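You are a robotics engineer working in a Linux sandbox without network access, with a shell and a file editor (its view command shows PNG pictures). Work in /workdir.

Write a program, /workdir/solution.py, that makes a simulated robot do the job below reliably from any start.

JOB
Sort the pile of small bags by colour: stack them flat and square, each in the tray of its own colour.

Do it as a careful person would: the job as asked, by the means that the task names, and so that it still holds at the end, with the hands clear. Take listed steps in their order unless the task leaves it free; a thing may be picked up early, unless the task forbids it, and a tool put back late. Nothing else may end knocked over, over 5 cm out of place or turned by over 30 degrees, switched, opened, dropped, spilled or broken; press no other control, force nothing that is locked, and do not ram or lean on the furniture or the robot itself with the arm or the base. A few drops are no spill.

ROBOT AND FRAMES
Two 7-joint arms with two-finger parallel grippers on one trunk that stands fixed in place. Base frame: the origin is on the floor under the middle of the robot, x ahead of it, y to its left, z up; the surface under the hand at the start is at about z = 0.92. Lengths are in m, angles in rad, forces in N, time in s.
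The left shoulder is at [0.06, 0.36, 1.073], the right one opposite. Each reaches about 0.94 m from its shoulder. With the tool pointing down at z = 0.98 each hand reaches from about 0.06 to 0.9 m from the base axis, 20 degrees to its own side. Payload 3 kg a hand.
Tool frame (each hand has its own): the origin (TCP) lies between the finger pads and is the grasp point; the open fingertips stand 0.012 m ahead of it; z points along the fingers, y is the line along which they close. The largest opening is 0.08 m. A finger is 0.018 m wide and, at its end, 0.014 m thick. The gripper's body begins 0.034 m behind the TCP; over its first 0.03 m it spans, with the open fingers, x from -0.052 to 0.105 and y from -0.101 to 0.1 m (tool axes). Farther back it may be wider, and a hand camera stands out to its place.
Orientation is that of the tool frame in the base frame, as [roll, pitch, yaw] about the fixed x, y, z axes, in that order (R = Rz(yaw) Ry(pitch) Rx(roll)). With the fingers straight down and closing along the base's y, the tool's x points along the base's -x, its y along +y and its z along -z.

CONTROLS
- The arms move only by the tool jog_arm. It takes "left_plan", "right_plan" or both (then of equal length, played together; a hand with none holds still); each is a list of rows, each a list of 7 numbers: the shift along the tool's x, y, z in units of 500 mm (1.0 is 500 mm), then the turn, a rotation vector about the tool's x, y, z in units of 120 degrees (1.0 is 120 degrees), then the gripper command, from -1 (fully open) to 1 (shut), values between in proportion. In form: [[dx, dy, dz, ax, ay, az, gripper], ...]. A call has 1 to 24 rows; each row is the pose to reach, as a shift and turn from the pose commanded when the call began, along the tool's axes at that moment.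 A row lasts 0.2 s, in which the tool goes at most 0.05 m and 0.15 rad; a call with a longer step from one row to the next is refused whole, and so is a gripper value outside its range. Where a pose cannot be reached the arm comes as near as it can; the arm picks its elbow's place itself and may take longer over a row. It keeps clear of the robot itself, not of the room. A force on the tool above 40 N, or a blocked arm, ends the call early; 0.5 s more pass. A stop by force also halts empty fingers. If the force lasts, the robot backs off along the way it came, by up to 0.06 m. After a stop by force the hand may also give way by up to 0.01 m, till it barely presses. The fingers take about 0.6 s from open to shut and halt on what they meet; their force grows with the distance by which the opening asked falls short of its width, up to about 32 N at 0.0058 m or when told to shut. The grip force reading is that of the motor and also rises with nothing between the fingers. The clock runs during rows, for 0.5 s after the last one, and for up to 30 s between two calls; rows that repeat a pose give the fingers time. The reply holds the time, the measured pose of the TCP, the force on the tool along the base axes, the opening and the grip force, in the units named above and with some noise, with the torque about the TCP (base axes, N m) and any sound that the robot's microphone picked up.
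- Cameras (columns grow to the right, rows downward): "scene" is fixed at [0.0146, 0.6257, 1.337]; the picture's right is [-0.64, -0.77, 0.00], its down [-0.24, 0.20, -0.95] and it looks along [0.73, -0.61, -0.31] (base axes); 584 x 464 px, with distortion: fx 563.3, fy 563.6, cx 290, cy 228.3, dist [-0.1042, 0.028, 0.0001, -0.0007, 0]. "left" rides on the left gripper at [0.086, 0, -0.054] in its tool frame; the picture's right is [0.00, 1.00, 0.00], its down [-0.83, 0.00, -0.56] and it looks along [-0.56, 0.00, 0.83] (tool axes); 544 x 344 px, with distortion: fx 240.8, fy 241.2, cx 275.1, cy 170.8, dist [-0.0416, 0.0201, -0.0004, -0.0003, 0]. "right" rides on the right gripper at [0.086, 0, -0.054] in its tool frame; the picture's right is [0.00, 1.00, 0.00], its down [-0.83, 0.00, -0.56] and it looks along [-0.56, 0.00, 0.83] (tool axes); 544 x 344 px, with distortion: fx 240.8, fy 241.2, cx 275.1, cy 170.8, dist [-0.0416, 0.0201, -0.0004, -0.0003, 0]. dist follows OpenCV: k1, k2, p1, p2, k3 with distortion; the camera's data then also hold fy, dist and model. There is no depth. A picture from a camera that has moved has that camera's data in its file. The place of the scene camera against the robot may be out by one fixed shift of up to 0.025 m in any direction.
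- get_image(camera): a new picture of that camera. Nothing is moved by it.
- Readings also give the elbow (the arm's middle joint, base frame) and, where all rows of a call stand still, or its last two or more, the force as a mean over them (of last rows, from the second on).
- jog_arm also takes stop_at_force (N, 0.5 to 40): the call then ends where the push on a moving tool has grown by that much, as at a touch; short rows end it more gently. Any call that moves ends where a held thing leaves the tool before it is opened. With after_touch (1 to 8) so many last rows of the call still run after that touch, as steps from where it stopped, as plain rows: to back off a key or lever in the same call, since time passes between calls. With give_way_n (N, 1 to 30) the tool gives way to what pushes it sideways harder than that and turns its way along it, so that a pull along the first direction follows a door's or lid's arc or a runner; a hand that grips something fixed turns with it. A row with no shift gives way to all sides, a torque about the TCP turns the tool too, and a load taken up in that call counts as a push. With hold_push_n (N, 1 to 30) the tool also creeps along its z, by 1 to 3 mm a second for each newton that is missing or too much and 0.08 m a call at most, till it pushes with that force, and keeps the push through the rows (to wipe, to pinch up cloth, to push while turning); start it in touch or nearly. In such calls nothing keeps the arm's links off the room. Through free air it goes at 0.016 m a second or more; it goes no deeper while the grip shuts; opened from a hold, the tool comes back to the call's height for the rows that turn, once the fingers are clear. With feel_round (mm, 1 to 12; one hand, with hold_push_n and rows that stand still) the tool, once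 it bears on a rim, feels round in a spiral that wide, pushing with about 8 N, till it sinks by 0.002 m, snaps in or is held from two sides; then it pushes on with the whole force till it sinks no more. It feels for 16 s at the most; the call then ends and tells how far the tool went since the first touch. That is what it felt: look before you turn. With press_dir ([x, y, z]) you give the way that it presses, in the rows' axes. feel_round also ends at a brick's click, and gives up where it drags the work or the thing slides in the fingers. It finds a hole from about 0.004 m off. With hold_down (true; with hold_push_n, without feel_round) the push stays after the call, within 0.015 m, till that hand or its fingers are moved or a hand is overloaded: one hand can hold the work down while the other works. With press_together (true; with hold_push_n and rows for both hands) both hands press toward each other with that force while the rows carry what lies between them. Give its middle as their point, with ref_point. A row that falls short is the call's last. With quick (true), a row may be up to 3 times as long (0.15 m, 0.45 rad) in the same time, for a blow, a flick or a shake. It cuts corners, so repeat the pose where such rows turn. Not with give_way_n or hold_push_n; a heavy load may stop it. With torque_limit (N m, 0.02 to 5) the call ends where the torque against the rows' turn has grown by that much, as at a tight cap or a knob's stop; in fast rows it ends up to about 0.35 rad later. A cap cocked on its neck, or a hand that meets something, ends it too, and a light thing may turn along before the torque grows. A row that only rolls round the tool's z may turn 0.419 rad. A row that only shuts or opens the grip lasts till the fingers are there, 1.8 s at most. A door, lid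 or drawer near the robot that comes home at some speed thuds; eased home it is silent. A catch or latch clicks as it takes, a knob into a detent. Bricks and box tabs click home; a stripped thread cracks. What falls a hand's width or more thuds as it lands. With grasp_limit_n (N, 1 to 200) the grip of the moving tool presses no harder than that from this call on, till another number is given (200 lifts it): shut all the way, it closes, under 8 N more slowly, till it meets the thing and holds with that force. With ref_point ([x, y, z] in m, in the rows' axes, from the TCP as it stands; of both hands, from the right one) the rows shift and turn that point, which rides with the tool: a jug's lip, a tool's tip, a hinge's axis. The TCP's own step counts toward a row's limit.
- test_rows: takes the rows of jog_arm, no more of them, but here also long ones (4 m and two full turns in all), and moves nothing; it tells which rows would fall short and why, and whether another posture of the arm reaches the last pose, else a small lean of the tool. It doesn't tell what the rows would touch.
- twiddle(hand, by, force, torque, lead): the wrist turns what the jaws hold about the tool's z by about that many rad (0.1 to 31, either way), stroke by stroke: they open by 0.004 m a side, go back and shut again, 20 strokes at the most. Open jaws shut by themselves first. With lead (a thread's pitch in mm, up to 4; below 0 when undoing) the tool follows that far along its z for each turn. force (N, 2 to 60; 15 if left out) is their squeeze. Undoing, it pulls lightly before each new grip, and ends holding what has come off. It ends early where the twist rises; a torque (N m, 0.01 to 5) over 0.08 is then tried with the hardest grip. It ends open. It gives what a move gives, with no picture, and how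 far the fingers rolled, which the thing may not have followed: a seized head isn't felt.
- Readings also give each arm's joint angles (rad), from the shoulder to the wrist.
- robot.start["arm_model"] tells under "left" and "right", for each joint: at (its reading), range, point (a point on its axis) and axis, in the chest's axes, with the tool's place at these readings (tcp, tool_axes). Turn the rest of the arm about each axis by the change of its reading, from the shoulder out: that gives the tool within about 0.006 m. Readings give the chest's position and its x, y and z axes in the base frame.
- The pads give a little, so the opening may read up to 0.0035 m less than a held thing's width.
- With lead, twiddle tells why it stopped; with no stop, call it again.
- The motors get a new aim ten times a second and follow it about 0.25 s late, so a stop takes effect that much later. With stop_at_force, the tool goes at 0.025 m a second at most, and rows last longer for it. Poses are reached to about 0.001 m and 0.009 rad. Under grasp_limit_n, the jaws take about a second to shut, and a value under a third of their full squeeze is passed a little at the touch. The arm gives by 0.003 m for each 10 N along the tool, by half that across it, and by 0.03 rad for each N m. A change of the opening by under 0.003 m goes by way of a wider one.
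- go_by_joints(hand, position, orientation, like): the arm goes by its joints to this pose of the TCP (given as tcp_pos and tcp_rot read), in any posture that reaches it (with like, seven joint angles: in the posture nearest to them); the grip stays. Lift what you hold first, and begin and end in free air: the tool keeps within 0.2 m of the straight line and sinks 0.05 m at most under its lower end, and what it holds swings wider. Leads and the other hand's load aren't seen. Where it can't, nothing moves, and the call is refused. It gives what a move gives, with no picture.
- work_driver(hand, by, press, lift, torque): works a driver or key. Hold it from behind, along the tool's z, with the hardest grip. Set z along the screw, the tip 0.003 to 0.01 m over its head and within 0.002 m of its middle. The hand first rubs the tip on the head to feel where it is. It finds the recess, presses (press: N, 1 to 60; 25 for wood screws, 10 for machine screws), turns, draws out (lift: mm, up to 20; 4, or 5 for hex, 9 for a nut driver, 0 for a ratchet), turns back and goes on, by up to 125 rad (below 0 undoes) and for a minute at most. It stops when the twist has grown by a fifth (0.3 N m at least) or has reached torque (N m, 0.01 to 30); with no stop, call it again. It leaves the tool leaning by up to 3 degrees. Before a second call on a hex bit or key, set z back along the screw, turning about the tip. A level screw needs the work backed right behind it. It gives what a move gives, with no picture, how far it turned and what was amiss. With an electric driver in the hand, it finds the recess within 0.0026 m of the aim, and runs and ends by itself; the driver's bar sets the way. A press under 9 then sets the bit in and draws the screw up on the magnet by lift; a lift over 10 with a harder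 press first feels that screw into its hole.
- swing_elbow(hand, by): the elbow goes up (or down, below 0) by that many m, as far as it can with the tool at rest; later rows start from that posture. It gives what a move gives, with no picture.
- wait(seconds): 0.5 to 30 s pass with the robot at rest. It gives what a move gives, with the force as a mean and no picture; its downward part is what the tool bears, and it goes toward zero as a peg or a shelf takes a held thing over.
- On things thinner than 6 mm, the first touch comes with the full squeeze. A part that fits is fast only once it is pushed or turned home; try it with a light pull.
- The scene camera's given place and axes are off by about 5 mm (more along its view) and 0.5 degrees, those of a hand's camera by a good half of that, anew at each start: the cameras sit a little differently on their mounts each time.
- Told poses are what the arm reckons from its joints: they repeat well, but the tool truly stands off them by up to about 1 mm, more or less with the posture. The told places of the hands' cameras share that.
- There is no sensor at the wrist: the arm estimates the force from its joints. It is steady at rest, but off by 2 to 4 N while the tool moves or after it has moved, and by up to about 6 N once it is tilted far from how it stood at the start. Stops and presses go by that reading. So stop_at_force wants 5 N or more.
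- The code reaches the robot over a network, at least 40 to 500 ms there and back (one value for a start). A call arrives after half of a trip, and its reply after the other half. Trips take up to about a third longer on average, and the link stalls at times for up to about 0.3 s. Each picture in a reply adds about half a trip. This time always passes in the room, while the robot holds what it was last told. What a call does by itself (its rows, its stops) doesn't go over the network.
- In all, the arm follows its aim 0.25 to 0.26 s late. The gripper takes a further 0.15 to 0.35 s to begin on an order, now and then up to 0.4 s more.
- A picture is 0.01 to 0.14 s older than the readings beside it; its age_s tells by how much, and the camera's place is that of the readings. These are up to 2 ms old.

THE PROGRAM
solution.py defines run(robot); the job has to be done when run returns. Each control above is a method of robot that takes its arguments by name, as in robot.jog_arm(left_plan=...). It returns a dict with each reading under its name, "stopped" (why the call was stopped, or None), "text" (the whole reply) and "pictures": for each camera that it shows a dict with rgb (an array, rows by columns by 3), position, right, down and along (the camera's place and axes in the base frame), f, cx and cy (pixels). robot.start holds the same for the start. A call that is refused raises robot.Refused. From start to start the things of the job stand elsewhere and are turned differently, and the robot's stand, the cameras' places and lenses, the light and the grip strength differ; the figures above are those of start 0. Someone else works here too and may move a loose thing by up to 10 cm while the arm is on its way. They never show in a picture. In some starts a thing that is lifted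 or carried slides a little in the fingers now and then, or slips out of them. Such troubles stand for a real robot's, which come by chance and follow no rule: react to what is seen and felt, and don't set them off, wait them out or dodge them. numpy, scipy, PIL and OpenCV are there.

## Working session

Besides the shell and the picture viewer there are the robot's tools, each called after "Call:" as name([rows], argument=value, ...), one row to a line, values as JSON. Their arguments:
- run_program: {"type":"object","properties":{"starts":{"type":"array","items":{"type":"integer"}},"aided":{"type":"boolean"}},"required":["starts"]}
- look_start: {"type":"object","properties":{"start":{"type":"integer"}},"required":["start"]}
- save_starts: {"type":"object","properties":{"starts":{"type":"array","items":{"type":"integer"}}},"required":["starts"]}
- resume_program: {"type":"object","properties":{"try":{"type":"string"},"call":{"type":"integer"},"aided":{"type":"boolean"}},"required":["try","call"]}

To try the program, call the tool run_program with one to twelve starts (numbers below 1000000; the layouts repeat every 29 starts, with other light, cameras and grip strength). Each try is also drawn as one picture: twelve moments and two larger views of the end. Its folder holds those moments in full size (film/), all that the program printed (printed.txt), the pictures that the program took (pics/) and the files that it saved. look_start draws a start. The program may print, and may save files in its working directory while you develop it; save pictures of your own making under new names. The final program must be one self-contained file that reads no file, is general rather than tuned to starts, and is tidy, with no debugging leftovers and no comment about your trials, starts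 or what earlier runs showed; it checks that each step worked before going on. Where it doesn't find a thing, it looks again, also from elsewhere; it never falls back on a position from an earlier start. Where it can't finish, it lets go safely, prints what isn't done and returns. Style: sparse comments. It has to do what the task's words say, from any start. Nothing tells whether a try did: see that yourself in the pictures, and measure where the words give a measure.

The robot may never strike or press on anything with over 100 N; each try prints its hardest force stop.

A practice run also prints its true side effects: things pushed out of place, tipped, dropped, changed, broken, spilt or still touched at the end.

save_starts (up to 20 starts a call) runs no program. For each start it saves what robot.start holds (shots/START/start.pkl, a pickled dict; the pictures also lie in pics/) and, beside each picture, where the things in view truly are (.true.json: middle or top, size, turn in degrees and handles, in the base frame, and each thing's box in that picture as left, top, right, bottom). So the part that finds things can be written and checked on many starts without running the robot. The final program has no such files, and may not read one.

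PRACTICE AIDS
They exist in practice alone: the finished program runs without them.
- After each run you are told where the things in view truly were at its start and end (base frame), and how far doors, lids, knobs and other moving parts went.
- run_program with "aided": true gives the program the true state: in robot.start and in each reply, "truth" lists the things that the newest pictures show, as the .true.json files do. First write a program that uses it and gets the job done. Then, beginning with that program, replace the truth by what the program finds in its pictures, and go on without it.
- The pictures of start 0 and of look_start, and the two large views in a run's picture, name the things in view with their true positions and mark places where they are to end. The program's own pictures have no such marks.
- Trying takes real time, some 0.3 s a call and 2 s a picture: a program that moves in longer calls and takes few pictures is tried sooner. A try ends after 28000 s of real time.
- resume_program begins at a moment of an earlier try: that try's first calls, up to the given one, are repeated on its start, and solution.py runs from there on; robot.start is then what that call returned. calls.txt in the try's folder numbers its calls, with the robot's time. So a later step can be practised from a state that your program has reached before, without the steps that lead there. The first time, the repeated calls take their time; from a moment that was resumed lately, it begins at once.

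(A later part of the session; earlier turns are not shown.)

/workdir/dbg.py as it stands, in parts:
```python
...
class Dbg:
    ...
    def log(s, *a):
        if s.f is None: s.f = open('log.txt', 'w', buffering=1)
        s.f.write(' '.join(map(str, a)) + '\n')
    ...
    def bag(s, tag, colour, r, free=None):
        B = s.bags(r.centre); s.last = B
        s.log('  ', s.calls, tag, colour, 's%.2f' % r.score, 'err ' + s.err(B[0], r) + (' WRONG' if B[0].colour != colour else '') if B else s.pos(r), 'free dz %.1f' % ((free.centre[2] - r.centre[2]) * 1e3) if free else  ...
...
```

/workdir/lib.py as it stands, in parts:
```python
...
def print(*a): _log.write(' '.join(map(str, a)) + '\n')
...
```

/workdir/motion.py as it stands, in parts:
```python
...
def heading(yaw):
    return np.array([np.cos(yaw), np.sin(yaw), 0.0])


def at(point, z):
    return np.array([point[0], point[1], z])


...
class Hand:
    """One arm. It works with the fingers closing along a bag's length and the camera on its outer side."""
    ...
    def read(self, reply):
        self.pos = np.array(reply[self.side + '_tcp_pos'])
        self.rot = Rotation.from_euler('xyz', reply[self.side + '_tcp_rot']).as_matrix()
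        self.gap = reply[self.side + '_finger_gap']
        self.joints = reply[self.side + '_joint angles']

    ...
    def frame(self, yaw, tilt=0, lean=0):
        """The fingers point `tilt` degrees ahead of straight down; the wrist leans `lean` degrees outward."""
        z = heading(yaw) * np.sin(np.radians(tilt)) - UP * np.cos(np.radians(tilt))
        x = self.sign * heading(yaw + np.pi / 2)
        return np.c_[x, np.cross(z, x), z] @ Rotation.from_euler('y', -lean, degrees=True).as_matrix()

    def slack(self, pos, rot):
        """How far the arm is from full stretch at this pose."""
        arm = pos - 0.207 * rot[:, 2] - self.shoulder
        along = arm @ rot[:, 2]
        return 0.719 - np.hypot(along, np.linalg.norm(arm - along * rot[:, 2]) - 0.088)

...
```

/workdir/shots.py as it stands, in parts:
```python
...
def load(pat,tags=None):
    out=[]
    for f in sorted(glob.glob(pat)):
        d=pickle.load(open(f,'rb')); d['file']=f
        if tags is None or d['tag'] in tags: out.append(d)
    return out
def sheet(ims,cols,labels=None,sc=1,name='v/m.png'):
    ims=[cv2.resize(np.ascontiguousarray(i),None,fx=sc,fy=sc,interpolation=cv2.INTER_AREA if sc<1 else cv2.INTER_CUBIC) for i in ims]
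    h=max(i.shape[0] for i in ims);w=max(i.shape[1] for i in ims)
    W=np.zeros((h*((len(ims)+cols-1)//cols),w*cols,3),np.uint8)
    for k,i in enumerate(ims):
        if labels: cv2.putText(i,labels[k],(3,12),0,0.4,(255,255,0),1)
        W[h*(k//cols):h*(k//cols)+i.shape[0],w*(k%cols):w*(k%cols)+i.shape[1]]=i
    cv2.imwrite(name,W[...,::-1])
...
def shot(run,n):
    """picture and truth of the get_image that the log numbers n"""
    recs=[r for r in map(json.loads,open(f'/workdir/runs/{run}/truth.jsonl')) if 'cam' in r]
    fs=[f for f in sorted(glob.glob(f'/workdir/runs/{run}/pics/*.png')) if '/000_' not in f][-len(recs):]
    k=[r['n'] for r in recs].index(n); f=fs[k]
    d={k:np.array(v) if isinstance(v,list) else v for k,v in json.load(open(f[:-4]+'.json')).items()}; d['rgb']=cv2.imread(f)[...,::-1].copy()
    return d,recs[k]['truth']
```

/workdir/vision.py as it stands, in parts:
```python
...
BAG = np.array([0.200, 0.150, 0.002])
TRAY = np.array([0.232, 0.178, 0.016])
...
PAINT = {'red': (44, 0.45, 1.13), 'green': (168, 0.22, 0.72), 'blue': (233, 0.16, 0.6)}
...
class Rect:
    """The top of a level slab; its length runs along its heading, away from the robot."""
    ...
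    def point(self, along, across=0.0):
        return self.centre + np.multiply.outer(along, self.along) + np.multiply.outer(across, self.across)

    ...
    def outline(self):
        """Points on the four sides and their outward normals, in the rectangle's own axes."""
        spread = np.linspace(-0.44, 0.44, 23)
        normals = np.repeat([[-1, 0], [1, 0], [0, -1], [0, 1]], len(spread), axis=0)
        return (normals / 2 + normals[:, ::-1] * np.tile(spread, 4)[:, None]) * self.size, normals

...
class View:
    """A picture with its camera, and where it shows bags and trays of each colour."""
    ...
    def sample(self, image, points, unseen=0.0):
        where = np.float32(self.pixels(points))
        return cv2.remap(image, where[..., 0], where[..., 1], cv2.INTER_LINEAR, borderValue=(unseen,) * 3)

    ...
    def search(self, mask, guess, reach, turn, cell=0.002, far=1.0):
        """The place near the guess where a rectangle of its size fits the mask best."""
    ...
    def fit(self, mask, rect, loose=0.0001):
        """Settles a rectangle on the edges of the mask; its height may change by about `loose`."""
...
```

```bash
cd /workdir && cat motion.py vision.py dbg.py
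```

```text
import numpy as np
from scipy.spatial.transform import Rotation

UP = np.array([0.0, 0.0, 1.0])
OPEN, SHUT = 0.08, 0.0
TIP, FINGER_WIDTH, FINGER_THICKNESS = 0.012, 0.018, 0.014


def heading(yaw):
    return np.array([np.cos(yaw), np.sin(yaw), 0.0])


def at(point, z):
    return np.array([point[0], point[1], z])


def to(pos=None, rot=None, gap=None, rows=1):
    """One leg of a way; what is left out stays as it is."""
    return pos, rot, gap, rows


class Hand:
    """One arm. It works with the fingers closing along a bag's length and the camera on its outer side."""

    def __init__(self, side, start):
        self.side = side
        self.sign = 1 if side == 'left' else -1
        self.read(start)
        self.aim = (self.pos, self.rot, OPEN)
        start.setdefault('arm_model', {side: {'point': [[0.06, 0.36 * sg, 0]]} for side, sg in (('left', 1), ('right', -1))})  #D
        self.shoulder = np.add(start['arm_model'][side]['point'][0], start['chest position'])
        self.mount = np.zeros(6)  # correction of the camera's place and axes

    def read(self, reply):
        self.pos = np.array(reply[self.side + '_tcp_pos'])
        self.rot = Rotation.from_euler('xyz', reply[self.side + '_tcp_rot']).as_matrix()
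        self.gap = reply[self.side + '_finger_gap']
        self.joints = reply[self.side + '_joint angles']

    def holding(self):
        return 0.001 < self.gap < 0.005

    def frame(self, yaw, tilt=0, lean=0):
        """The fingers point `tilt` degrees ahead of straight down; the wrist leans `lean` degrees outward."""
        z = heading(yaw) * np.sin(np.radians(tilt)) - UP * np.cos(np.radians(tilt))
        x = self.sign * heading(yaw + np.pi / 2)
        return np.c_[x, np.cross(z, x), z] @ Rotation.from_euler('y', -lean, degrees=True).as_matrix()

    def slack(self, pos, rot):
        """How far the arm is from full stretch at this pose."""
        arm = pos - 0.207 * rot[:, 2] - self.shoulder
        along = arm @ rot[:, 2]
        return 0.719 - np.hypot(along, np.linalg.norm(arm - along * rot[:, 2]) - 0.088)

    def within_reach(self, pos, rot):
        while self.slack(pos, rot) < 0.02:
            pos = pos + 0.01 * at(self.shoulder - pos, 0)
        return to(pos, rot)

    def poses(self, way, step):
        out = []
        p0, r0, g0 = self.aim
        for p, r, g, least in way:
            p, r, g = (p0 if p is None else p), (r0 if r is None else r), (g0 if g is None else g)
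            turn = Rotation.from_matrix(r0.T @ r).as_rotvec()
            n = int(np.ceil(max(np.linalg.norm(p - p0) / step, np.linalg.norm(turn) / 0.14, least)))
            for t in np.arange(1, n + 1) / n:
                out.append((p0 + t * (p - p0), r0 @ Rotation.from_rotvec(t * turn).as_matrix(), g))
            p0, r0, g0 = p, r, g
        return out

    def row(self, pose):
        p0, r0, _ = self.aim
        shift = r0.T @ (pose[0] - p0) / 0.5
        turn = Rotation.from_matrix(r0.T @ pose[1]).as_rotvec() / np.radians(120)
        return [float(v) for v in (*shift, *turn, 1 - 2 * pose[2] / OPEN)]
import cv2
import numpy as np
from scipy.optimize import least_squares
from scipy.spatial.transform import Rotation
from motion import UP, heading, at

TABLE = 0.92
BAG = np.array([0.200, 0.150, 0.002])
TRAY = np.array([0.232, 0.178, 0.016])
# Hue in degrees, then the chroma above which it is a tray, and a bag (opponent axes of log colour).
PAINT = {'red': (44, 0.45, 1.13), 'green': (168, 0.22, 0.72), 'blue': (233, 0.16, 0.6)}
INLIER = 1.3


class Rect:
    """The top of a level slab; its length runs along its heading, away from the robot."""

    def __init__(self, centre, yaw, shape, score=0.0):
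        self.centre, self.yaw, self.shape, self.score = np.array(centre, float), yaw, shape, score
        self.size = np.array(shape[:2])
        self.along, self.across = heading(yaw), heading(yaw + np.pi / 2)

    def point(self, along, across=0.0):
        return self.centre + np.multiply.outer(along, self.along) + np.multiply.outer(across, self.across)

    def local(self, points):
        return (points - self.centre) @ np.c_[self.along, self.across]

    def outline(self):
        """Points on the four sides and their outward normals, in the rectangle's own axes."""
        spread = np.linspace(-0.44, 0.44, 23)
        normals = np.repeat([[-1, 0], [1, 0], [0, -1], [0, 1]], len(spread), axis=0)
        return (normals / 2 + normals[:, ::-1] * np.tile(spread, 4)[:, None]) * self.size, normals

    def levels(self, eye, normals):
        """The height of the silhouette on each side: a side that faces the eye shows down to its foot."""
        return self.centre[2] - 0.75 * self.shape[2] * (normals @ self.local(eye) > np.abs(normals) @ self.size / 2)

    def errors(self, eye, rays, normals):
        """How far outside their sides the rays land, in units of 0.6 mm, with outliers damped."""
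        hits = eye + rays * ((self.levels(eye, normals) - eye[2]) / rays[:, 2])[:, None]
        off = ((self.local(hits) * normals).sum(1) - np.abs(normals) @ self.size / 2) / 0.0006
        return np.sign(off) * np.sqrt(np.log1p(off ** 2))


class View:
    """A picture with its camera, and where it shows bags and trays of each colour."""

    def __init__(self, picture, mount):
        self.picture = picture
        self.origin, self.axes = self.camera(mount)
        self.rgb = cv2.GaussianBlur(picture['rgb'].astype(np.float32), (0, 0), 0.7)
        opponent = np.log(self.rgb + 8) @ np.float32([[0.707, 0.408], [-0.707, 0.408], [0, -0.816]])
        x, y = np.mgrid[0.3:0.95:0.01, -0.5:0.5:0.01]
        table = self.sample(opponent, np.dstack([x, y, np.full_like(x, TABLE)]), 9.0).reshape(-1, 2)
        grey = table[np.linalg.norm(table, axis=1) < 0.3]
        opponent -= np.median(grey, axis=0) if len(grey) > 20 else 0
        chroma = np.linalg.norm(opponent, axis=2)
        hue = np.degrees(np.arctan2(opponent[..., 1], opponent[..., 0]))
        self.bag, self.paint = {}, {}
        for colour, (middle, low, high) in PAINT.items():
            match = np.abs((hue - middle + 180) % 360 - 180) < (16 if colour == 'red' else 30)
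            self.bag[colour] = np.float32(match & (chroma > high))
            self.paint[colour] = np.float32(match & (chroma > low))
        self.bags = sum(self.bag.values())

    def tray(self, colour):
        return self.paint[colour] - self.bag[colour] / 2

    def camera(self, mount):
        axes = np.array([self.picture[name] for name in ('right', 'down', 'along')])
        return self.picture['position'] + mount[:3] @ axes, Rotation.from_rotvec(mount[3:]).as_matrix() @ axes

    def pixels(self, points):
        local = (points - self.origin) @ self.axes.T
        flat = local[..., :2] / np.maximum(local[..., 2:], 1e-3)
        radius = np.minimum((flat ** 2).sum(-1, keepdims=True), 4)
        k1, k2 = self.picture['dist'][:2]
        focal = self.picture['f'], self.picture['fy']
        return flat * (1 + k1 * radius + k2 * radius ** 2) * focal + (self.picture['cx'], self.picture['cy'])

    def sample(self, image, points, unseen=0.0):
        where = np.float32(self.pixels(points))
        return cv2.remap(image, where[..., 0], where[..., 1], cv2.INTER_LINEAR, borderValue=(unseen,) * 3)

    def patches(self, z, masked=()):
        """The patches of bag colour on the plane at height z, largest first, as (colour, rectangle)."""
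        cell = 0.003
        x, y = np.mgrid[0.2:1.0:cell, -0.6:0.6:cell]
        points = np.dstack([x, y, np.full_like(x, z)])
        free = np.ones(x.shape, bool)
        for rect in masked:
            landed = self.origin + (points - self.origin) * (rect.centre[2] - self.origin[2]) / (z - self.origin[2])
            free &= (np.abs(rect.local(landed)) > rect.size / 2).any(-1)
        found = []
        for colour, mask in self.bag.items():
            top = cv2.morphologyEx(np.uint8(free & (self.sample(mask, points) > 0.5)), cv2.MORPH_OPEN, np.ones((7, 7)))
            count, labels = cv2.connectedComponents(top)
            for label in range(1, count):
                cells = points[labels == label]
                middle, size, angle = cv2.minAreaRect(np.float32(cells[:, :2] * 1000))
                yaw = np.radians((angle + 90 * (size[0] < size[1]) + 90) % 180 - 90)
                rect = Rect(at(np.array(middle) / 1000, z), yaw, [max(size) / 1000, min(size) / 1000, 0], len(cells) * cell ** 2 / BAG[:2].prod())
                found.append((colour, rect))
        return sorted(found, key=lambda patch: -patch[1].score)

    def search(self, mask, guess, reach, turn, cell=0.002, far=1.0):
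        """The place near the guess where a rectangle of its size fits the mask best."""
        nx, ny = np.round(guess.size / cell / 2).astype(int) + 3
        x, y = np.mgrid[-nx:nx + 1, -ny:ny + 1] * cell
        depth = np.minimum(guess.size[0] / 2 - np.abs(x), guess.size[1] / 2 - np.abs(y)) / cell
        rim = np.where(np.abs(depth) < 3.1, np.clip(depth, -1, 1), 0) * np.where(x > guess.size[0] / 2 - 4 * cell, far, 1)
        kernel = rim / rim[rim > 0].sum() + 2 * (depth > 1) / (depth > 1).sum()
        more = int(reach / cell)
        x, y = np.mgrid[-nx - more:nx + more + 1, -ny - more:ny + more + 1] * cell
        best = Rect(guess.centre, guess.yaw, guess.shape, -np.inf)
        for yaw in guess.yaw + np.linspace(-turn, turn, 1 + 2 * int(turn / cell / 12)):
            frame = Rect(guess.centre, yaw, guess.shape)
            scores = cv2.matchTemplate(self.sample(mask, frame.point(x, y), 0.5), np.float32(kernel), cv2.TM_CCORR)
            _, score, _, (j, i) = cv2.minMaxLoc(scores)
            if score - 2 > best.score:
                best = Rect(frame.point((i - more) * cell, (j - more) * cell), yaw, guess.shape, score - 2)
        return best

    def edges(self, mask, rect, reach):
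        """Rays, in the camera's axes, to where the mask ends near each point of the outline."""
        spots, normals = rect.outline()
        steps = np.arange(-reach - 0.003, reach + 0.003, 0.0004)
        lines = spots[:, None] + steps[:, None] * normals[:, None]
        points = rect.point(lines[..., 0], lines[..., 1])
        points[..., 2] = rect.levels(self.origin, normals)[:, None]
        inside = self.sample(mask, points, np.nan)
        change = np.linalg.norm(np.gradient(self.sample(self.rgb, points), axis=1), axis=2)
        weight = np.nan_to_num(inside[:, :-12] * (1 - inside[:, 12:])) * change[:, 6:-6] ** 2
        found = (weight.max(1) > 0.3) & ~np.isnan(inside).any(1)
        weight *= np.abs(np.arange(weight.shape[1]) - weight.argmax(1)[:, None]) <= 4
        hits = np.einsum('ij,ijk->ik', weight, points[:, 6:-6])[found] / weight.sum(1)[found, None]
        return (hits - self.origin) @ self.axes.T, normals[found]

    def fit(self, mask, rect, loose=0.0001):
        """Settles a rectangle on the edges of the mask; its height may change by about `loose`."""
        height = rect.centre[2]
        for reach in (0.005, 0.003):
            rays, normals = self.edges(mask, rect, reach)

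            def misfit(p):
                off = Rect(p[:3], p[3], rect.shape).errors(self.origin, rays @ self.axes, normals)
                return np.r_[off, (p[2] - height) / loose, (p[:2] - rect.centre[:2]) / 0.02, (p[3] - rect.yaw) / 0.2]

            best = least_squares(misfit, [*rect.centre, rect.yaw], x_scale=0.001)
            rect = Rect(best.x[:3], best.x[3], rect.shape, np.sum(np.abs(best.fun[:-4]) < INLIER) / len(rect.outline()[0]))
        return rect

    def pile_front(self, bag):
        """The point of the pile nearest to the robot, on the middle of the top bag's width."""
        x, y = np.mgrid[-0.15:-0.09:0.001, -0.025:0.026:0.005]
        covered = self.sample(self.bags, bag.point(x, y)).max(1) > 0.5
        return bag.point(x[covered.argmax(), 0] if covered.any() else -BAG[0] / 2)

    def follower(self, before, bag):
        """The foremost point of a lower bag that has come along with the top one since the earlier view."""
        x, y = np.mgrid[-0.13:-0.06:0.001, -0.11:0.11:0.001]
        points = bag.point(x, y)
        old = cv2.dilate(before.sample(before.bags, points, 1.0), np.ones((11, 11))) > 0.5
        own = (x > -BAG[0] / 2 - 0.004) & (np.abs(y) < BAG[1] / 2 + 0.003)
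        new = cv2.morphologyEx(np.uint8((self.sample(self.bags, points) > 0.5) & ~old & ~own), cv2.MORPH_OPEN, np.ones((3, 3))) > 0
        return bag.point(x[new].min()) if new.sum() > 25 else None


def find_mount(views, colour, bag):
    """The camera correction with which several views of one bag agree."""
    mount = np.zeros(6)
    doubt = np.repeat([0.003, 0.005], 3)
    for loose in (0.02, 0.003):
        for view in views:
            view.origin, view.axes = view.camera(mount)
        guesses = [view.search(view.bag[colour], bag, 0.02, 0.1) for view in views]
        edges = [view.edges(view.bag[colour], view.fit(view.bag[colour], guess, loose), 0.003) for view, guess in zip(views, guesses)]

        def misfit(p):
            rect, cameras = Rect(p[6:9], p[9], BAG), [view.camera(p[:6]) for view in views]
            off = [rect.errors(origin, rays @ axes, normals) for (origin, axes), (rays, normals) in zip(cameras, edges)]
            return np.concatenate([*off, 3 * p[:6] / doubt])

        best = least_squares(misfit, [*mount, *bag.centre, bag.yaw], x_scale=0.001)
        mount, bag = best.x[:6], Rect(best.x[6:9], best.x[9], BAG, np.mean(np.abs(best.fun[:-6]) < INLIER))
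    return mount, bag
import json, re, time as _time
class Dbg:
    def __init__(s): s.f = None; s.time = 0; s.calls = 1; s.truth = []; s.seen = {}
    def log(s, *a):
        if s.f is None: s.f = open('log.txt', 'w', buffering=1)
        s.f.write(' '.join(map(str, a)) + '\n')
    def wrap(s, robot):
        s.tf = open('truth.jsonl', 'w', buffering=1); s.robot = robot
        class Proxy:
            start = robot.start; Refused = robot.Refused
            def __getattr__(p, name):
                def call(**kw):
                    r = getattr(robot, name)(**kw); s.calls += 1; s.time = r.get('time', s.time)
                    if name == 'get_image':
                        s.note(r.get('truth', []))
                        s.tf.write(json.dumps(dict(n=s.calls, cam=kw['camera'], t=s.time, truth=r.get('truth', []))) + '\n')
                    return r
                return call
        s.note(robot.start.get('truth', []))
        return Proxy()
    def note(s, truth):
        s.truth = list({(t['name'], tuple(t['centre'])): t for t in s.truth * (s.time - getattr(s, 'tt', -9) < 0.9) + truth}.values()); s.tt = s.time
        for t in truth:
            if 'bag' not in t['name'] and 'carton' not in t['name']:
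                old = s.seen.get(t['name'])
                if old is not None and np.linalg.norm(np.subtract(old, t['centre'])) > 0.0025: s.log('!! MOVED', t['name'], old, t['centre'], s.time)
                s.seen[t['name']] = t['centre']
    def moved(s, reply, part, short):
        first = reply['text'].split('time:')[0].strip()
        extra = [l for l in reply['text'].splitlines() if 'heard' in l]
        if short: s.log('!! SHORT', s.calls, reply['stopped'], [l for l in reply['text'].splitlines() if not re.match(r'(left_|right_|chest|time)', l)])
        if first or extra: s.log('!! TEXT', s.calls, first[:300], extra)
        for h, p in part.items():
            off = (h.pos - p[-1][0]) * 1e3
            s.tf.write(json.dumps(dict(n=s.calls, side=h.side, off=off.round(2).tolist(), aim=p[-1][0].round(3).tolist(), q=reply[h.side + '_joint angles'], F=reply[h.side + '_contact_force'])) + '\n')
            if np.abs(off).max() > 2.5: s.log('!! OFF', s.calls, h.side, off.round(1), reply[h.side + '_joint angles'])
    def bags(s, near=None, r=0.1):
        out = []
        for t in s.truth:
            if 'bag' in t['name']:
                o = np.array(t['own_corners']); v = o[2] - o[1] + o[3] - o[0]
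                b = Rect(at(o.mean(0), t['centre'][2] + 0.0008), np.arctan2(v[1], v[0]), BAG); b.t = t; b.colour = t['name'].split()[1]
                if near is None or np.hypot(*(b.centre - near)[:2]) < r: out.append(b)
        return sorted(out, key=lambda b: -b.centre[2])
    def err(s, T, r):
        d = T.local(r.centre) * 1e3
        return '[%.1f %.1f %.1f] %.1f' % (*d, (r.centre[2] - T.centre[2]) * 1e3, (np.degrees(r.yaw - T.yaw) + 90) % 180 - 90)
    def pos(s, r): return '(%.3f %.3f %.4f) %.1f' % (*r.centre, np.degrees(r.yaw))
    def bag(s, tag, colour, r, free=None):
        B = s.bags(r.centre); s.last = B
        s.log('  ', s.calls, tag, colour, 's%.2f' % r.score, 'err ' + s.err(B[0], r) + (' WRONG' if B[0].colour != colour else '') if B else s.pos(r), 'free dz %.1f' % ((free.centre[2] - r.centre[2]) * 1e3) if free else '')
    def truetray(s, colour):
        for t in s.truth:
            if t['name'] == colour + ' tray': return Rect(at(t['centre'], 0.936), np.radians((t['yaw'] + 180) % 180 - 90), TRAY)
    def tray(s, tag, colour, r, free=None):
        T = s.truetray(colour)
        s.log('  ', s.calls, tag, colour, 's%.2f' % r.score, 'err ' + s.err(T, r) if T else s.pos(r), 'free dz %.1f' % ((free.centre[2] - r.centre[2]) * 1e3) if free else '')
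    def slide(s, press, colour, r, length, share, follower, rest):
        B = s.bags(r.centre); sh = []
        if B and s.last:
            for b in B[:5]:
                o = min(s.last, key=lambda q: abs(q.centre[2] - b.centre[2]) + (q.colour != b.colour)); sh.append(round(o.local(b.centre)[0] * 1e3))
        over = min([B[0].local(b.point(-0.1))[0] + 0.1 for b in B[1:]], default=1) if B else 0
        s.log('  ', s.calls, 'slide press %.1f len %.0f share %.2f s%.2f' % (press * 1e3, length * 1e3, share, r.score), 'follower', None if follower is None else round((r.local(follower)[0] + 0.1) * 1e3),
              'over %.0f' % ((r.local(rest)[0] + 0.1) * 1e3), ('true %.0f' % (over * 1e3), sh, s.err(B[0], r), 'droop %.0f top %.0f' % ((B[0].t['own_corners'][2][2] - np.mean(B[0].t['own_corners'][:2], 0)[2]) * 1e3, (B[0].t['top_z'] - B[0].t['own_corners'][2][2]) * 1e3)) if B else '')
    def ends(s, tag, colour):
        T = s.truetray(colour); B = s.bags(T.centre) if T else []
        if B: s.log('  ', s.calls, tag, [(np.r_[T.local(np.array(q)), q[2] - 0.924] * 1e3).round().astype(int).tolist() for q in B[0].t['own_corners']])
    def stack(s, colour, tray, stack):
        T = s.truetray(colour); B = s.bags(tray.centre)
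        s.log('  ', s.calls, 'stack s%.2f' % stack.score, s.err(tray, stack), 'TRUE', ' | '.join('%s %s top %.3f' % (b.colour[0], s.err(T, b), b.t['top_z']) for b in B) if T else '')
    def final(s):
        for colour in PAINT:
            T = s.truetray(colour)
            if T: s.log('FINAL', colour, ' | '.join('%s %s top %.3f open %.2f' % (b.colour[0], s.err(T, b), b.t['top_z'], b.t['lies_open']) for b in s.bags(T.centre)))
dbg = Dbg()
```

```bash
cd /workdir && cat shots.py view.sh e13.py && ls runs | tail -12 && ls runs/021_start147 && ls runs/021_start147/pics | head -50 && sed -n 1,60p runs/021_start147/log.txt
```

```text
import pickle,glob,numpy as np,cv2,sys
def load(pat,tags=None):
    out=[]
    for f in sorted(glob.glob(pat)):
        d=pickle.load(open(f,'rb')); d['file']=f
        if tags is None or d['tag'] in tags: out.append(d)
    return out
def sheet(ims,cols,labels=None,sc=1,name='v/m.png'):
    ims=[cv2.resize(np.ascontiguousarray(i),None,fx=sc,fy=sc,interpolation=cv2.INTER_AREA if sc<1 else cv2.INTER_CUBIC) for i in ims]
    h=max(i.shape[0] for i in ims);w=max(i.shape[1] for i in ims)
    W=np.zeros((h*((len(ims)+cols-1)//cols),w*cols,3),np.uint8)
    for k,i in enumerate(ims):
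        if labels: cv2.putText(i,labels[k],(3,12),0,0.4,(255,255,0),1)
        W[h*(k//cols):h*(k//cols)+i.shape[0],w*(k%cols):w*(k%cols)+i.shape[1]]=i
    cv2.imwrite(name,W[...,::-1])
import json
def pic(run,n):
    f=[f for f in glob.glob(f'/workdir/runs/{run}/pics/{n:03d}_*.png')][0]
    d={k:np.array(v) if isinstance(v,list) else v for k,v in json.load(open(f[:-4]+'.json')).items()}; d['rgb']=cv2.imread(f)[...,::-1].copy(); return d
def classes(v):
    o=np.zeros(v.rgb.shape,np.uint8)
    for k,c in enumerate(('red','green','blue')): o[...,k]+=(v.paint[c]*110+v.bag[c]*145).astype(np.uint8)
    return o
def shot(run,n):
    """picture and truth of the get_image that the log numbers n"""
    recs=[r for r in map(json.loads,open(f'/workdir/runs/{run}/truth.jsonl')) if 'cam' in r]
    fs=[f for f in sorted(glob.glob(f'/workdir/runs/{run}/pics/*.png')) if '/000_' not in f][-len(recs):]
    k=[r['n'] for r in recs].index(n); f=fs[k]
    d={k:np.array(v) if isinstance(v,list) else v for k,v in json.load(open(f[:-4]+'.json')).items()}; d['rgb']=cv2.imread(f)[...,::-1].copy()
    return d,recs[k]['truth']
for d in "$@"; do f=runs/$d/log.txt; echo "--- $d $(grep calib $f | sed -E 's/.*calibrate (.).*err \[[^ ]* [^ ]* ([^]]*)\].*/\1 \2/' | tr '\n' ' ') $(grep ^end $f)"
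grep -E "slide press" $f | sed -E "s/.*press ([0-9]).0 len ([0-9]*) share ([-0-9.]*).*true ([0-9]*)', \[[-0-9]*(, ([-0-9]*))?.*droop ([-0-9]*) top ([0-9]*).*/p\1 \2x\3 o\4 l\6;/; s/.*press ([0-9]).0 len ([0-9]*) share ([-0-9.]*).*/p\1 \2x\3;/" | tr '\n' ' '; echo
grep -E "TROUBLE|SHORT|REFUSED|MOVED|TEXT|WRONG|left over \[\(" $f | cut -c1-150 | head -8; done
def restore(robot):
    J = Sorter(robot)
    J.hands[0].mount = np.array([-0.8, -2.7, 3.2, 1.5, -2.8, -0.5]) / 1e3
    J.hands[1].mount = np.array([2.8, 0.9, 2.4, 0.9, 2.2, 3.3]) / 1e3
    J.trays = {c: Rect([0.827, y, 0.935], 0, TRAY) for c, y in (('green', 0.163), ('blue', -0.024), ('red', -0.211))}
    J.pile = Rect([0.555, 0.124, 0.9696], np.radians(-31.7), BAG)
    hand = J.hands[1]; J.out = {hand}; hand.aim = (hand.pos, hand.rot, SHUT)
    return J, hand

def drop(J, hand, phase):
    bag = Rect(J.pile.point(-0.022), J.pile.yaw, BAG); tray = J.trays['red']
    lift = [to(bag.point(along, -hand.sign * INWARD) + up * UP, hand.frame(bag.yaw, 50)) for along, up in ((-0.04, 0.12), (0, 0.2))]
    hover = to(tray.point(-0.12, -hand.sign * INWARD) + 0.24 * UP, hand.frame(tray.yaw, 50))
    end = at(tray.point(0.1, -hand.sign * INWARD), 0.924)
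    arc = [to(end - back * tray.along + up * UP, hand.frame(tray.yaw, tilt)) for back, up, tilt in LAY_ARC]
    poses = hand.poses([*lift, hover, *arc], 0.048); dbg.log(len(poses), [np.round(p[0], 2).tolist() for p in poses])
    way = [to(p, r, SHUT if i < phase - 1 else 0.02) for i, (p, r, g) in enumerate(poses[:phase + 2])]
    try: J.move(hand, *way)
    except Trouble: pass
    J.robot.wait(seconds=1.5)

def run(robot):
    robot = dbg.wrap(robot)
    J, hand = restore(robot)
    drop(J, hand, PHASE)
    J.back_off(); J.overview(0.48, 0.18)
PHASE = 8
018_start52
018_start54
018_start56
019_start39
019_start56
020_start39
021_start130
021_start147
021_start167
021_start18
021_start197
021_start39
calls.txt
film
film.png
log.txt
pics
printed.txt
solution.py
truth.jsonl
000_left.json
000_left.png
000_right.json
000_right.png
000_scene.json
000_scene.png
002_left.json
002_left.png
003_right.json
003_right.png
006_left.json
006_left.png
008_left.json
008_left.png
011_left.json
011_left.png
013_left.json
013_left.png
016_right.json
016_right.png
018_right.json
018_right.png
021_right.json
021_right.png
023_right.json
023_right.png
026_right.json
026_right.png
028_right.json
028_right.png
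033_right.json
033_right.png
037_right.json
037_right.png
042_right.json
042_right.png
045_right.json
045_right.png
048_left.json
048_left.png
053_left.json
053_left.png
057_left.json
057_left.png
062_left.json
062_left.png
064_left.json
064_left.png
067_right.json
067_right.png
   4 survey red s0.96 (0.819 -0.214 0.9357) -0.3 
   4 survey green s0.58 (0.826 0.162 0.9380) -0.2 
   4 survey blue s0.32 (0.810 -0.026 0.9357) 0.4 
   4 survey red s0.86 (0.553 0.124 0.9738) -31.4 
   10 calibrate left [-0.8 -2.7  3.2  1.5 -2.8 -0.5] red s0.92 (0.554 0.124 0.9700) -31.4 
   12 inspect green s0.98 (0.827 0.162 0.9347) 0.1 free dz -0.0
   18 calibrate right [2.8 0.9 2.4 0.9 2.2 3.3] red s0.92 (0.555 0.124 0.9693) -31.7 
   20 inspect red s0.99 (0.827 -0.212 0.9330) -0.1 free dz -0.1
   22 inspect blue s1.00 (0.827 -0.025 0.9343) -0.1 free dz -0.1
   24 top red s0.99 (0.554 0.124 0.9695) -31.6 free dz -0.3
== red right slider right t 34.3
   27 slide press 2.0 len 25 share 0.80 s1.00 follower None over 21 
   gap 0.0019
   30 hover gap 0.0019 red s0.33 (0.827 -0.212 0.9350) -0.1 
   34 inspect red s0.99 (0.827 -0.212 0.9330) -0.1 free dz -0.1
   34 stack s0.82 [0.7 0.2 -7.2] -0.6 TRUE 
   36 top green s0.88 (0.563 0.131 0.9675) -31.1 free dz -0.8
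   38 top green s0.98 (0.563 0.131 0.9677) -30.9 free dz 0.0
== green left slider left t 74.2
   41 slide press 2.0 len 25 share 0.83 s0.99 follower None over 22 
   gap 0.0019
   44 hover gap 0.0019 green s0.35 (0.828 0.161 0.9354) 0.0 
   48 inspect green s0.99 (0.827 0.162 0.9350) 0.1 free dz -0.1
   48 stack s1.00 [-1.9 -0.4 -9.2] -0.1 TRUE 
   50 top blue s1.00 (0.556 0.123 0.9658) -29.8 free dz 0.3
   52 top blue s0.87 (0.556 0.122 0.9656) -30.5 free dz -0.3
== blue right slider right t 111.3
   55 slide press 2.0 len 26 share 0.61 s0.91 follower None over 16 
   57 slide press 2.0 len 10 share 1.12 s0.92 follower None over 27 
   gap 0.0019
   60 hover gap 0.0019 blue s0.32 (0.827 -0.025 0.9362) -0.0 
   64 inspect blue s1.00 (0.827 -0.025 0.9343) -0.1 free dz -0.0
   64 stack s0.65 [1.6 -1.8 -8.5] -0.1 TRUE 
   66 top red s1.00 (0.563 0.134 0.9636) -27.5 free dz -0.1
== red right slider right t 151.5
   69 slide press 2.0 len 25 share 1.03 s0.98 follower None over 27 
   gap 0.0019
   72 hover gap 0.0019 red s0.32 (0.827 -0.212 0.9357) -0.1 
   76 inspect red s0.99 (0.827 -0.212 0.9329) -0.1 free dz -0.1
   76 stack s1.00 [1.5 -2.6 -5.0] -0.4 TRUE 
   78 top green s0.80 (0.556 0.121 0.9616) -22.1 free dz -1.6
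   80 top green s0.88 (0.557 0.120 0.9615) -22.3 free dz -1.2
== green left slider left t 190.2
   83 slide press 2.0 len 30 share 0.97 s0.92 follower None over 23 
   gap 0.0019
   86 hover gap 0.0019 green s0.34 (0.828 0.162 0.9347) 0.1 
   90 inspect green s1.00 (0.827 0.162 0.9338) 0.1 free dz -0.1
   90 stack s0.84 [-1.9 1.6 -6.0] 0.3 TRUE 
   93 top red s0.96 (0.564 0.132 0.9596) -27.0 free dz -0.1
   95 top red s1.00 (0.564 0.132 0.9596) -27.1 free dz -0.2
== red right slider right t 231.5
   98 slide press 2.0 len 30 share 0.97 s0.99 follower None over 25 
   gap 0.0019
   101 hover gap 0.0019 red s0.30 (0.827 -0.212 0.9351) -0.1 
   105 inspect red s0.99 (0.827 -0.212 0.9330) -0.1 free dz -0.1
   105 stack s1.00 [-0.6 -1.8 -3.0] -0.5 TRUE 
   107 top blue s0.65 (0.556 0.124 0.9577) -30.8 free dz 0.3
== blue right slider right t 264.2
   110 slide press 2.0 len 29 share 1.04 s0.55 follower None over 27 
   gap 0.0019
```

```bash
cd /workdir && cat > /tmp/a.py <<'E'
from shots import *
import re
run='021_start147'
L=open(f'runs/{run}/log.txt').read().splitlines()
ns=[int(l.split()[0]) for l in L if ' stack ' in l]
hs=[int(l.split()[0]) for l in L if ' hover ' in l]
ims=[shot(run,n)[0]['rgb'] for n in (ns[0],ns[4],ns[-1],hs[0],hs[4],hs[-1])]
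sheet(ims,3,name='v/m.png')
E
PYTHONPATH=. python3 /tmp/a.py
```

```text
Traceback (most recent call last):
  File "/tmp/a.py", line 1, in <module>
    from shots import *
  File "/workdir/shots.py", line 1, in <module>
    import pickle,glob,numpy as np,cv2,sys
ModuleNotFoundError: No module named 'cv2'
```

View /workdir/v/m.png

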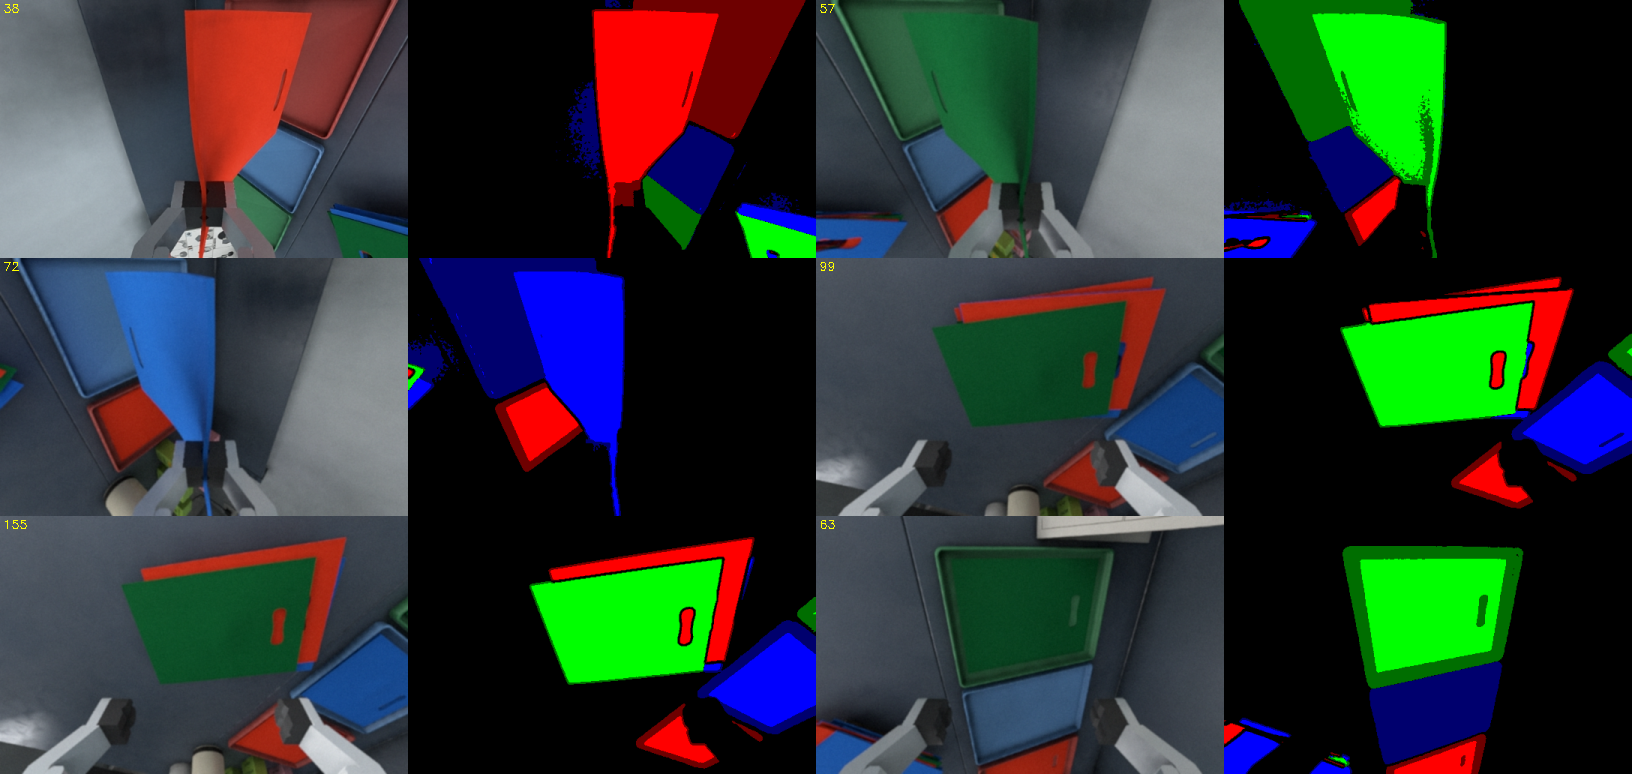

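```bash
cd /workdir && cp /tmp/a.py a1.py && python3 a1.py
```

```text
(no output)
```

View /workdir/v/m.png

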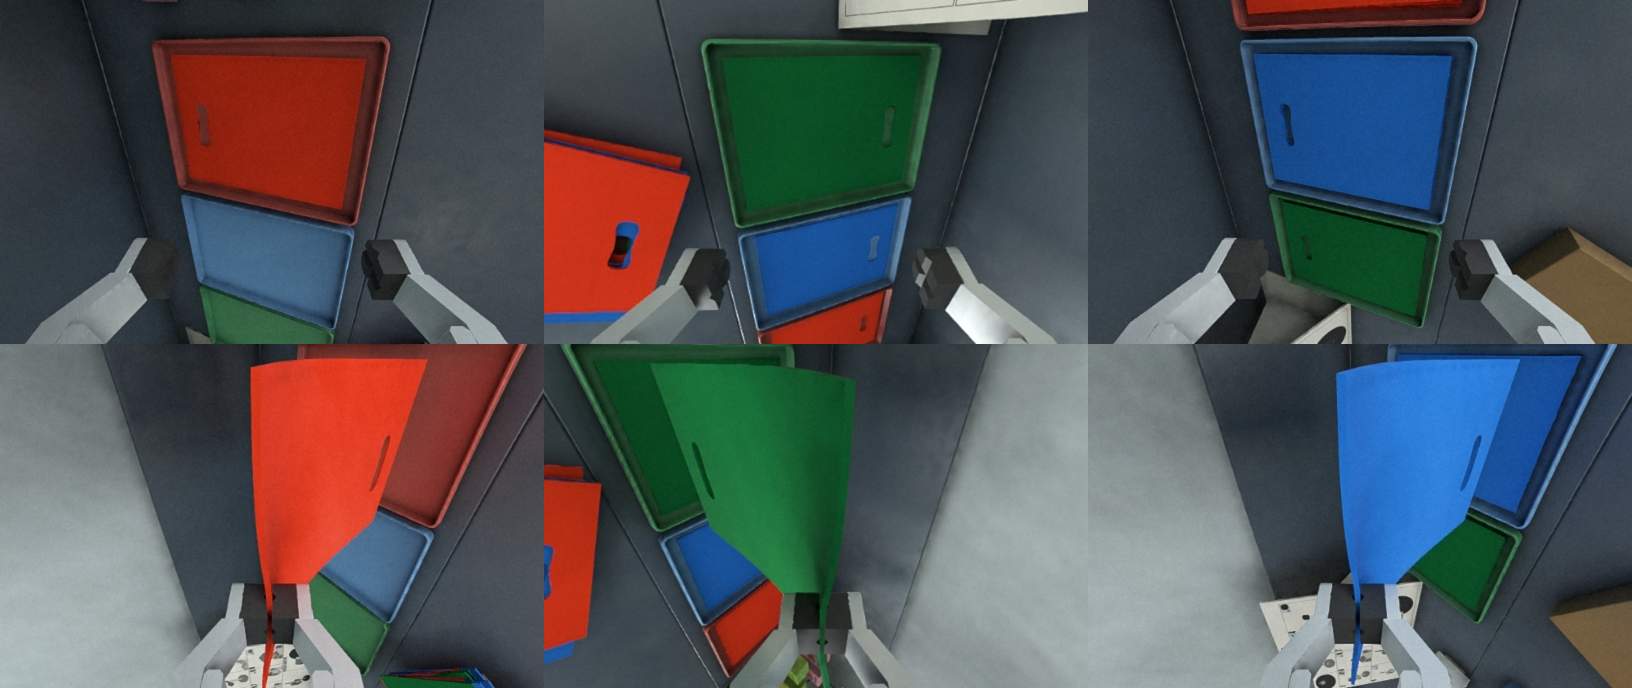

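```bash
cd /workdir && python3 - <<'E'
s=open('vision.py').read()
s=s.replace('''    def pile_front(self, bag):''','''    def excess(self, colour, place):
        """How far the bags of a colour reach past the near, far, right and left side of their place."""
        spots, normals = place.outline()
        lines = spots[:, None] + np.arange(-0.0295, 0.03, 0.001)[:, None] * normals[:, None]
        covered = self.sample(self.bag[colour], place.point(lines[..., 0], lines[..., 1])).mean(1)
        return 0.06 * np.median(covered.reshape(4, -1), axis=1) - 0.03

    def pile_front(self, bag):''')
open('vision.py','w').write(s)
E
cat > a2.py <<'E'
from shots import *
from vision import *
import re,sys,os
for run in sys.argv[1:]:
    L=open(f'runs/{run}/log.txt').read().splitlines()
    mount={}
    for l in L:
        m=re.search(r'calibrate (\w+) \[([^]]*)\]',l)
        if m: mount[m[1]]=np.array(m[2].split(),float)/1e3
    cnt=dict.fromkeys(PAINT,0); out=[]
    for i,l in enumerate(L):
        if l.startswith('=='): side=l.split()[2]
        if ' stack ' in l:
            n=int(l.split()[0]); p=L[i-1].split(); colour=p[2]
            d,truth=shot(run,n); v=View(d,mount[side])
            m=re.search(r'\(([^)]*)\) (\S+)',L[i-1])
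            if m: g=Rect(np.array(m[1].split(),float),np.radians(float(m[2])),TRAY)
            else:
                t=[t for t in truth if t['name']==colour+' tray'][0]; g=Rect(at(t['centre'],0.936),0,TRAY)
            tray=v.fit(v.paint[colour],v.search(v.tray(colour),g,0.02,0.1),0.001)
            cnt[colour]+=1
            e=v.excess(colour,Rect(at(tray.centre,0.924+0.002*cnt[colour]),tray.yaw,BAG))
            out.append(colour[0]+str(np.round(e*1e3).astype(int).tolist()).replace(' ',''))
    print(run,' '.join(out))
E
python3 a2.py $(ls runs | grep -E '^(021|018)')
```

```text
018_start29 r[-1,-2,0,-1] g[0,-4,-1,-2] b[1,-2,-2,2] r[1,-2,2,0] g[0,-1,-1,-1] r[1,-1,1,0] b[1,3,-1,2] b[1,1,0,2] g[1,-2,-1,-1] r[1,-1,2,1] b[1,1,-1,2]
018_start34 r[-1,-2,-1,-1] g[-2,-2,-4,2] b[0,-1,-4,3] r[0,-1,1,-1] g[-1,1,-5,2] r[1,-1,1,0] b[0,0,-2,3] b[0,0,-3,3] g[-1,1,-3,3] r[1,0,1,2] b[1,5,-1,3]
018_start39 r[0,-4,2,-4] g[-1,-2,-2,0] b[2,-5,0,-2] r[1,-1,2,-1] g[2,-4,-3,0] r[1,-3,2,-2] b[2,-1,1,-1] b[2,-2,1,-1] g[2,-1,-2,1] r[1,5,3,-2]
018_start43 r[0,-2,0,-1] g[1,-3,-2,0] b[3,-3,-1,1] r[0,-1,1,-1] g[1,-3,-2,0] r[0,1,2,-2] b[3,-1,-2,3] b[3,-1,0,3] g[1,-3,-2,0] r[1,-1,3,-1] b[3,1,-1,3]
018_start47 r[-3,2,1,-2] g[1,-5,-3,0] b[2,-4,-1,0] r[-1,1,1,0] g[1,-4,-3,0] r[-1,1,1,0] b[2,-2,-1,1] b[2,-2,0,1] g[1,-4,-2,0] r[0,0,2,0] b[2,2,-2,3]
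018_start52 r[-1,0,0,-1] g[-1,-2,-2,-1] b[-2,-1,-4,4] r[1,-1,1,1] g[0,-3,-2,0] r[3,-2,1,1] b[1,-1,0,3] b[1,-1,0,3] g[0,-2,-4,2] r[3,2,2,1] b[1,0,0,3]
018_start54 r[0,-1,-1,0] g[-3,-1,-5,2] b[0,-2,-4,4] r[0,0,0,1] g[-3,1,-4,3] r[1,1,1,1] b[0,1,-3,4] b[0,3,-2,4] g[-3,2,-3,3] r[2,0,2,1] b[1,1,-2,4]
018_start56 r[-4,2,0,-1] g[-1,-5,-3,-2] b[1,-5,-1,-1] r[1,1,1,-1] g[-1,-4,-4,-1] r[1,0,1,0] b[1,-5,-1,-1] b[2,-4,-2,1] g[0,-6,-4,0] r[1,-1,1,3] b[2,-3,-1,1]
021_start130 r[-4,2,-1,0] g[-1,-2,-2,0] b[-1,0,-1,1] r[-3,5,2,-1] g[-1,-2,-3,0] r[1,3,3,-1] b[-1,1,0,1] b[0,2,-1,3] g[-1,0,-1,0] r[1,2,2,0] b[-1,5,0,2]
021_start147 r[-1,-1,-1,0] g[1,-3,-1,-1] b[-2,0,2,-3] r[-1,2,4,-2] g[1,-4,-3,1] r[1,0,3,0] b[-1,3,1,-1] b[0,1,2,0] g[2,-2,-1,1] r[1,1,3,0] b[0,2,2,1]
021_start167 r[-1,-1,0,0] g[1,-7,-4,0] b[-2,3,-1,3] r[0,0,0,1] g[2,-5,-2,0] r[2,0,1,1] b[1,1,2,2] b[1,4,1,3] g[2,-2,-2,0] r[3,-1,2,1] b[1,5,2,2]
021_start18 r[-1,0,0,-2] g[0,-6,-4,0] b[2,-6,-2,0] r[-1,2,2,-1] g[1,-5,-5,1] r[-1,2,2,-1] b[2,-1,-3,2] b[2,-1,-2,2] g[0,-3,-4,1] r[1,1,3,-1] b[2,0,-2,2]
021_start197 r[-2,1,1,-1] g[-1,-2,-2,0] b[1,-2,0,0] r[-1,0,1,1] g[0,-2,-3,2] r[1,-1,2,1] b[1,-1,1,0] b[2,0,1,0] g[0,-1,-2,2] r[2,1,2,3] b[2,0,1,0]
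021_start39 r[0,-4,0,-3] g[0,-3,-3,0] b[1,-4,0,-2] r[0,-3,1,-2] g[2,-4,-4,2] r[2,-4,2,-2] b[1,-4,0,-1] b[3,-5,1,-1] g[2,-3,-2,2] r[2,-2,2,-1] b[3,-4,1,0]
```

```bash
cd /workdir && cat > a3.py <<'E'
import glob,json,pickle,numpy as np
from motion import *
for s in range(29):
    fs=glob.glob(f'shots/{s}/pics/*.true.json')+glob.glob(f'shots/{s}/*.true.json')
    if not fs: continue
    T={}
    for f in fs:
        d=json.load(open(f)); d=d if isinstance(d,list) else d.get('things',d)
        for t in d:
            if 'tray' in t['name']: T[t['name']]=t
    st=pickle.load(open(f'shots/{s}/start.pkl','rb'))
    H=[Hand(x,st) for x in ('left','right')]
    out=[]
    for n,t in sorted(T.items()):
        yaw=np.radians((t['yaw']+180)%180-90); c=at(t['centre'],0.936)
        out.append('%s (%.2f %.2f %.0f) %s'%(n[0],c[0],c[1],np.degrees(yaw),[int(1e3*max(h.slack(c+a*heading(yaw),h.frame(yaw,tl)) for h in H)) for a,tl in ((0,0),(-0.035,0),(-0.028,-12))]))
    print(s,' | '.join(out))
E
python3 a3.py
```

```text
0 b (0.83 0.08 0) [-14, 18, -31] | g (0.83 0.26 0) [30, 64, 12] | r (0.83 -0.11 0) [-2, 30, -20]
1 b (0.83 -0.07 0) [-14, 17, -31] | g (0.83 0.11 0) [-2, 31, -19] | r (0.82 -0.27 1) [36, 71, 18]
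2 b (0.83 -0.02 0) [-33, -1, -50] | g (0.83 0.16 0) [11, 45, -6] | r (0.83 -0.21 0) [22, 56, 4]
3 b (0.78 0.03 0) [12, 44, -3] | g (0.78 0.21 0) [71, 105, 53] | r (0.78 -0.17 -1) [57, 91, 39]
4 b (0.83 -0.07 0) [-15, 17, -32] | g (0.83 0.11 0) [-2, 30, -19] | r (0.83 -0.26 0) [29, 64, 11]
5 b (0.83 0.03 0) [-32, 0, -49] | g (0.83 0.21 0) [22, 56, 4] | r (0.83 -0.16 0) [11, 44, -6]
6 b (0.83 -0.02 0) [-33, -1, -50] | g (0.83 0.16 0) [11, 45, -6] | r (0.83 -0.21 0) [22, 56, 4]
7 b (0.83 0.13 0) [1, 34, -15] | g (0.83 0.31 0) [34, 69, 16] | r (0.84 -0.07 2) [-29, 3, -46]
8 b (0.83 0.03 0) [-32, 0, -49] | g (0.83 0.21 0) [22, 56, 4] | r (0.83 -0.16 0) [11, 44, -6]
9 b (0.83 0.03 0) [-33, -1, -49] | g (0.83 0.21 0) [22, 56, 4] | r (0.83 -0.17 1) [7, 41, -10]
10 b (0.83 -0.07 0) [-15, 17, -32] | g (0.83 0.11 0) [-2, 30, -19] | r (0.83 -0.26 0) [29, 64, 11]
11 b (0.78 0.03 0) [12, 44, -3] | g (0.78 0.21 0) [71, 105, 53] | r (0.79 -0.17 -2) [50, 84, 33]
12 b (0.78 0.03 0) [12, 43, -3] | g (0.78 0.21 0) [71, 105, 53] | r (0.78 -0.16 0) [59, 92, 41]
13 b (0.83 0.08 0) [-14, 18, -31] | g (0.83 0.26 0) [30, 64, 11] | r (0.83 -0.11 0) [-2, 30, -20]
14 b (0.83 0.13 0) [1, 35, -15] | g (0.83 0.31 0) [35, 69, 16] | r (0.84 -0.07 0) [-27, 5, -44]
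15 b (0.78 0.03 0) [12, 43, -3] | g (0.78 0.21 0) [71, 105, 53] | r (0.77 -0.17 0) [68, 101, 50]
16 b (0.83 0.13 0) [1, 34, -15] | g (0.83 0.31 0) [34, 69, 16] | r (0.83 -0.06 0) [-19, 12, -36]
17 b (0.83 -0.02 0) [-33, -1, -50] | g (0.83 0.16 0) [11, 45, -5] | r (0.84 -0.22 1) [10, 44, -7]
18 b (0.83 0.13 0) [1, 35, -15] | g (0.83 0.31 0) [35, 69, 16] | r (0.83 -0.07 -1) [-15, 16, -32]
19 b (0.83 0.03 0) [-32, -1, -49] | g (0.83 0.21 0) [22, 56, 4] | r (0.83 -0.16 0) [11, 44, -6]
20 b (0.83 0.03 0) [-32, 0, -49] | g (0.83 0.21 0) [22, 56, 4] | r (0.83 -0.16 0) [11, 44, -6]
21 b (0.78 0.03 0) [12, 43, -3] | g (0.78 0.21 0) [71, 105, 53] | r (0.78 -0.17 0) [56, 89, 38]
22 b (0.78 0.03 0) [12, 44, -3] | g (0.78 0.21 0) [71, 105, 53] | r (0.78 -0.16 0) [59, 92, 41]
23 b (0.83 0.13 0) [1, 35, -15] | g (0.83 0.31 0) [35, 69, 16] | r (0.83 -0.06 0) [-19, 12, -36]
24 b (0.78 0.03 0) [12, 44, -3] | g (0.78 0.21 0) [71, 105, 53] | r (0.78 -0.16 0) [59, 92, 41]
25 b (0.83 0.03 0) [-32, -1, -49] | g (0.83 0.21 0) [22, 56, 4] | r (0.83 -0.17 -1) [14, 48, -3]
26 b (0.78 0.03 0) [12, 43, -3] | g (0.78 0.21 0) [71, 105, 53] | r (0.78 -0.16 0) [59, 92, 41]
27 b (0.78 0.03 0) [12, 43, -3] | g (0.78 0.21 0) [71, 105, 53] | r (0.78 -0.16 0) [59, 92, 41]
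28 b (0.78 0.03 0) [12, 44, -3] | g (0.78 0.21 0) [71, 105, 53] | r (0.78 -0.16 0) [59, 92, 41]
```

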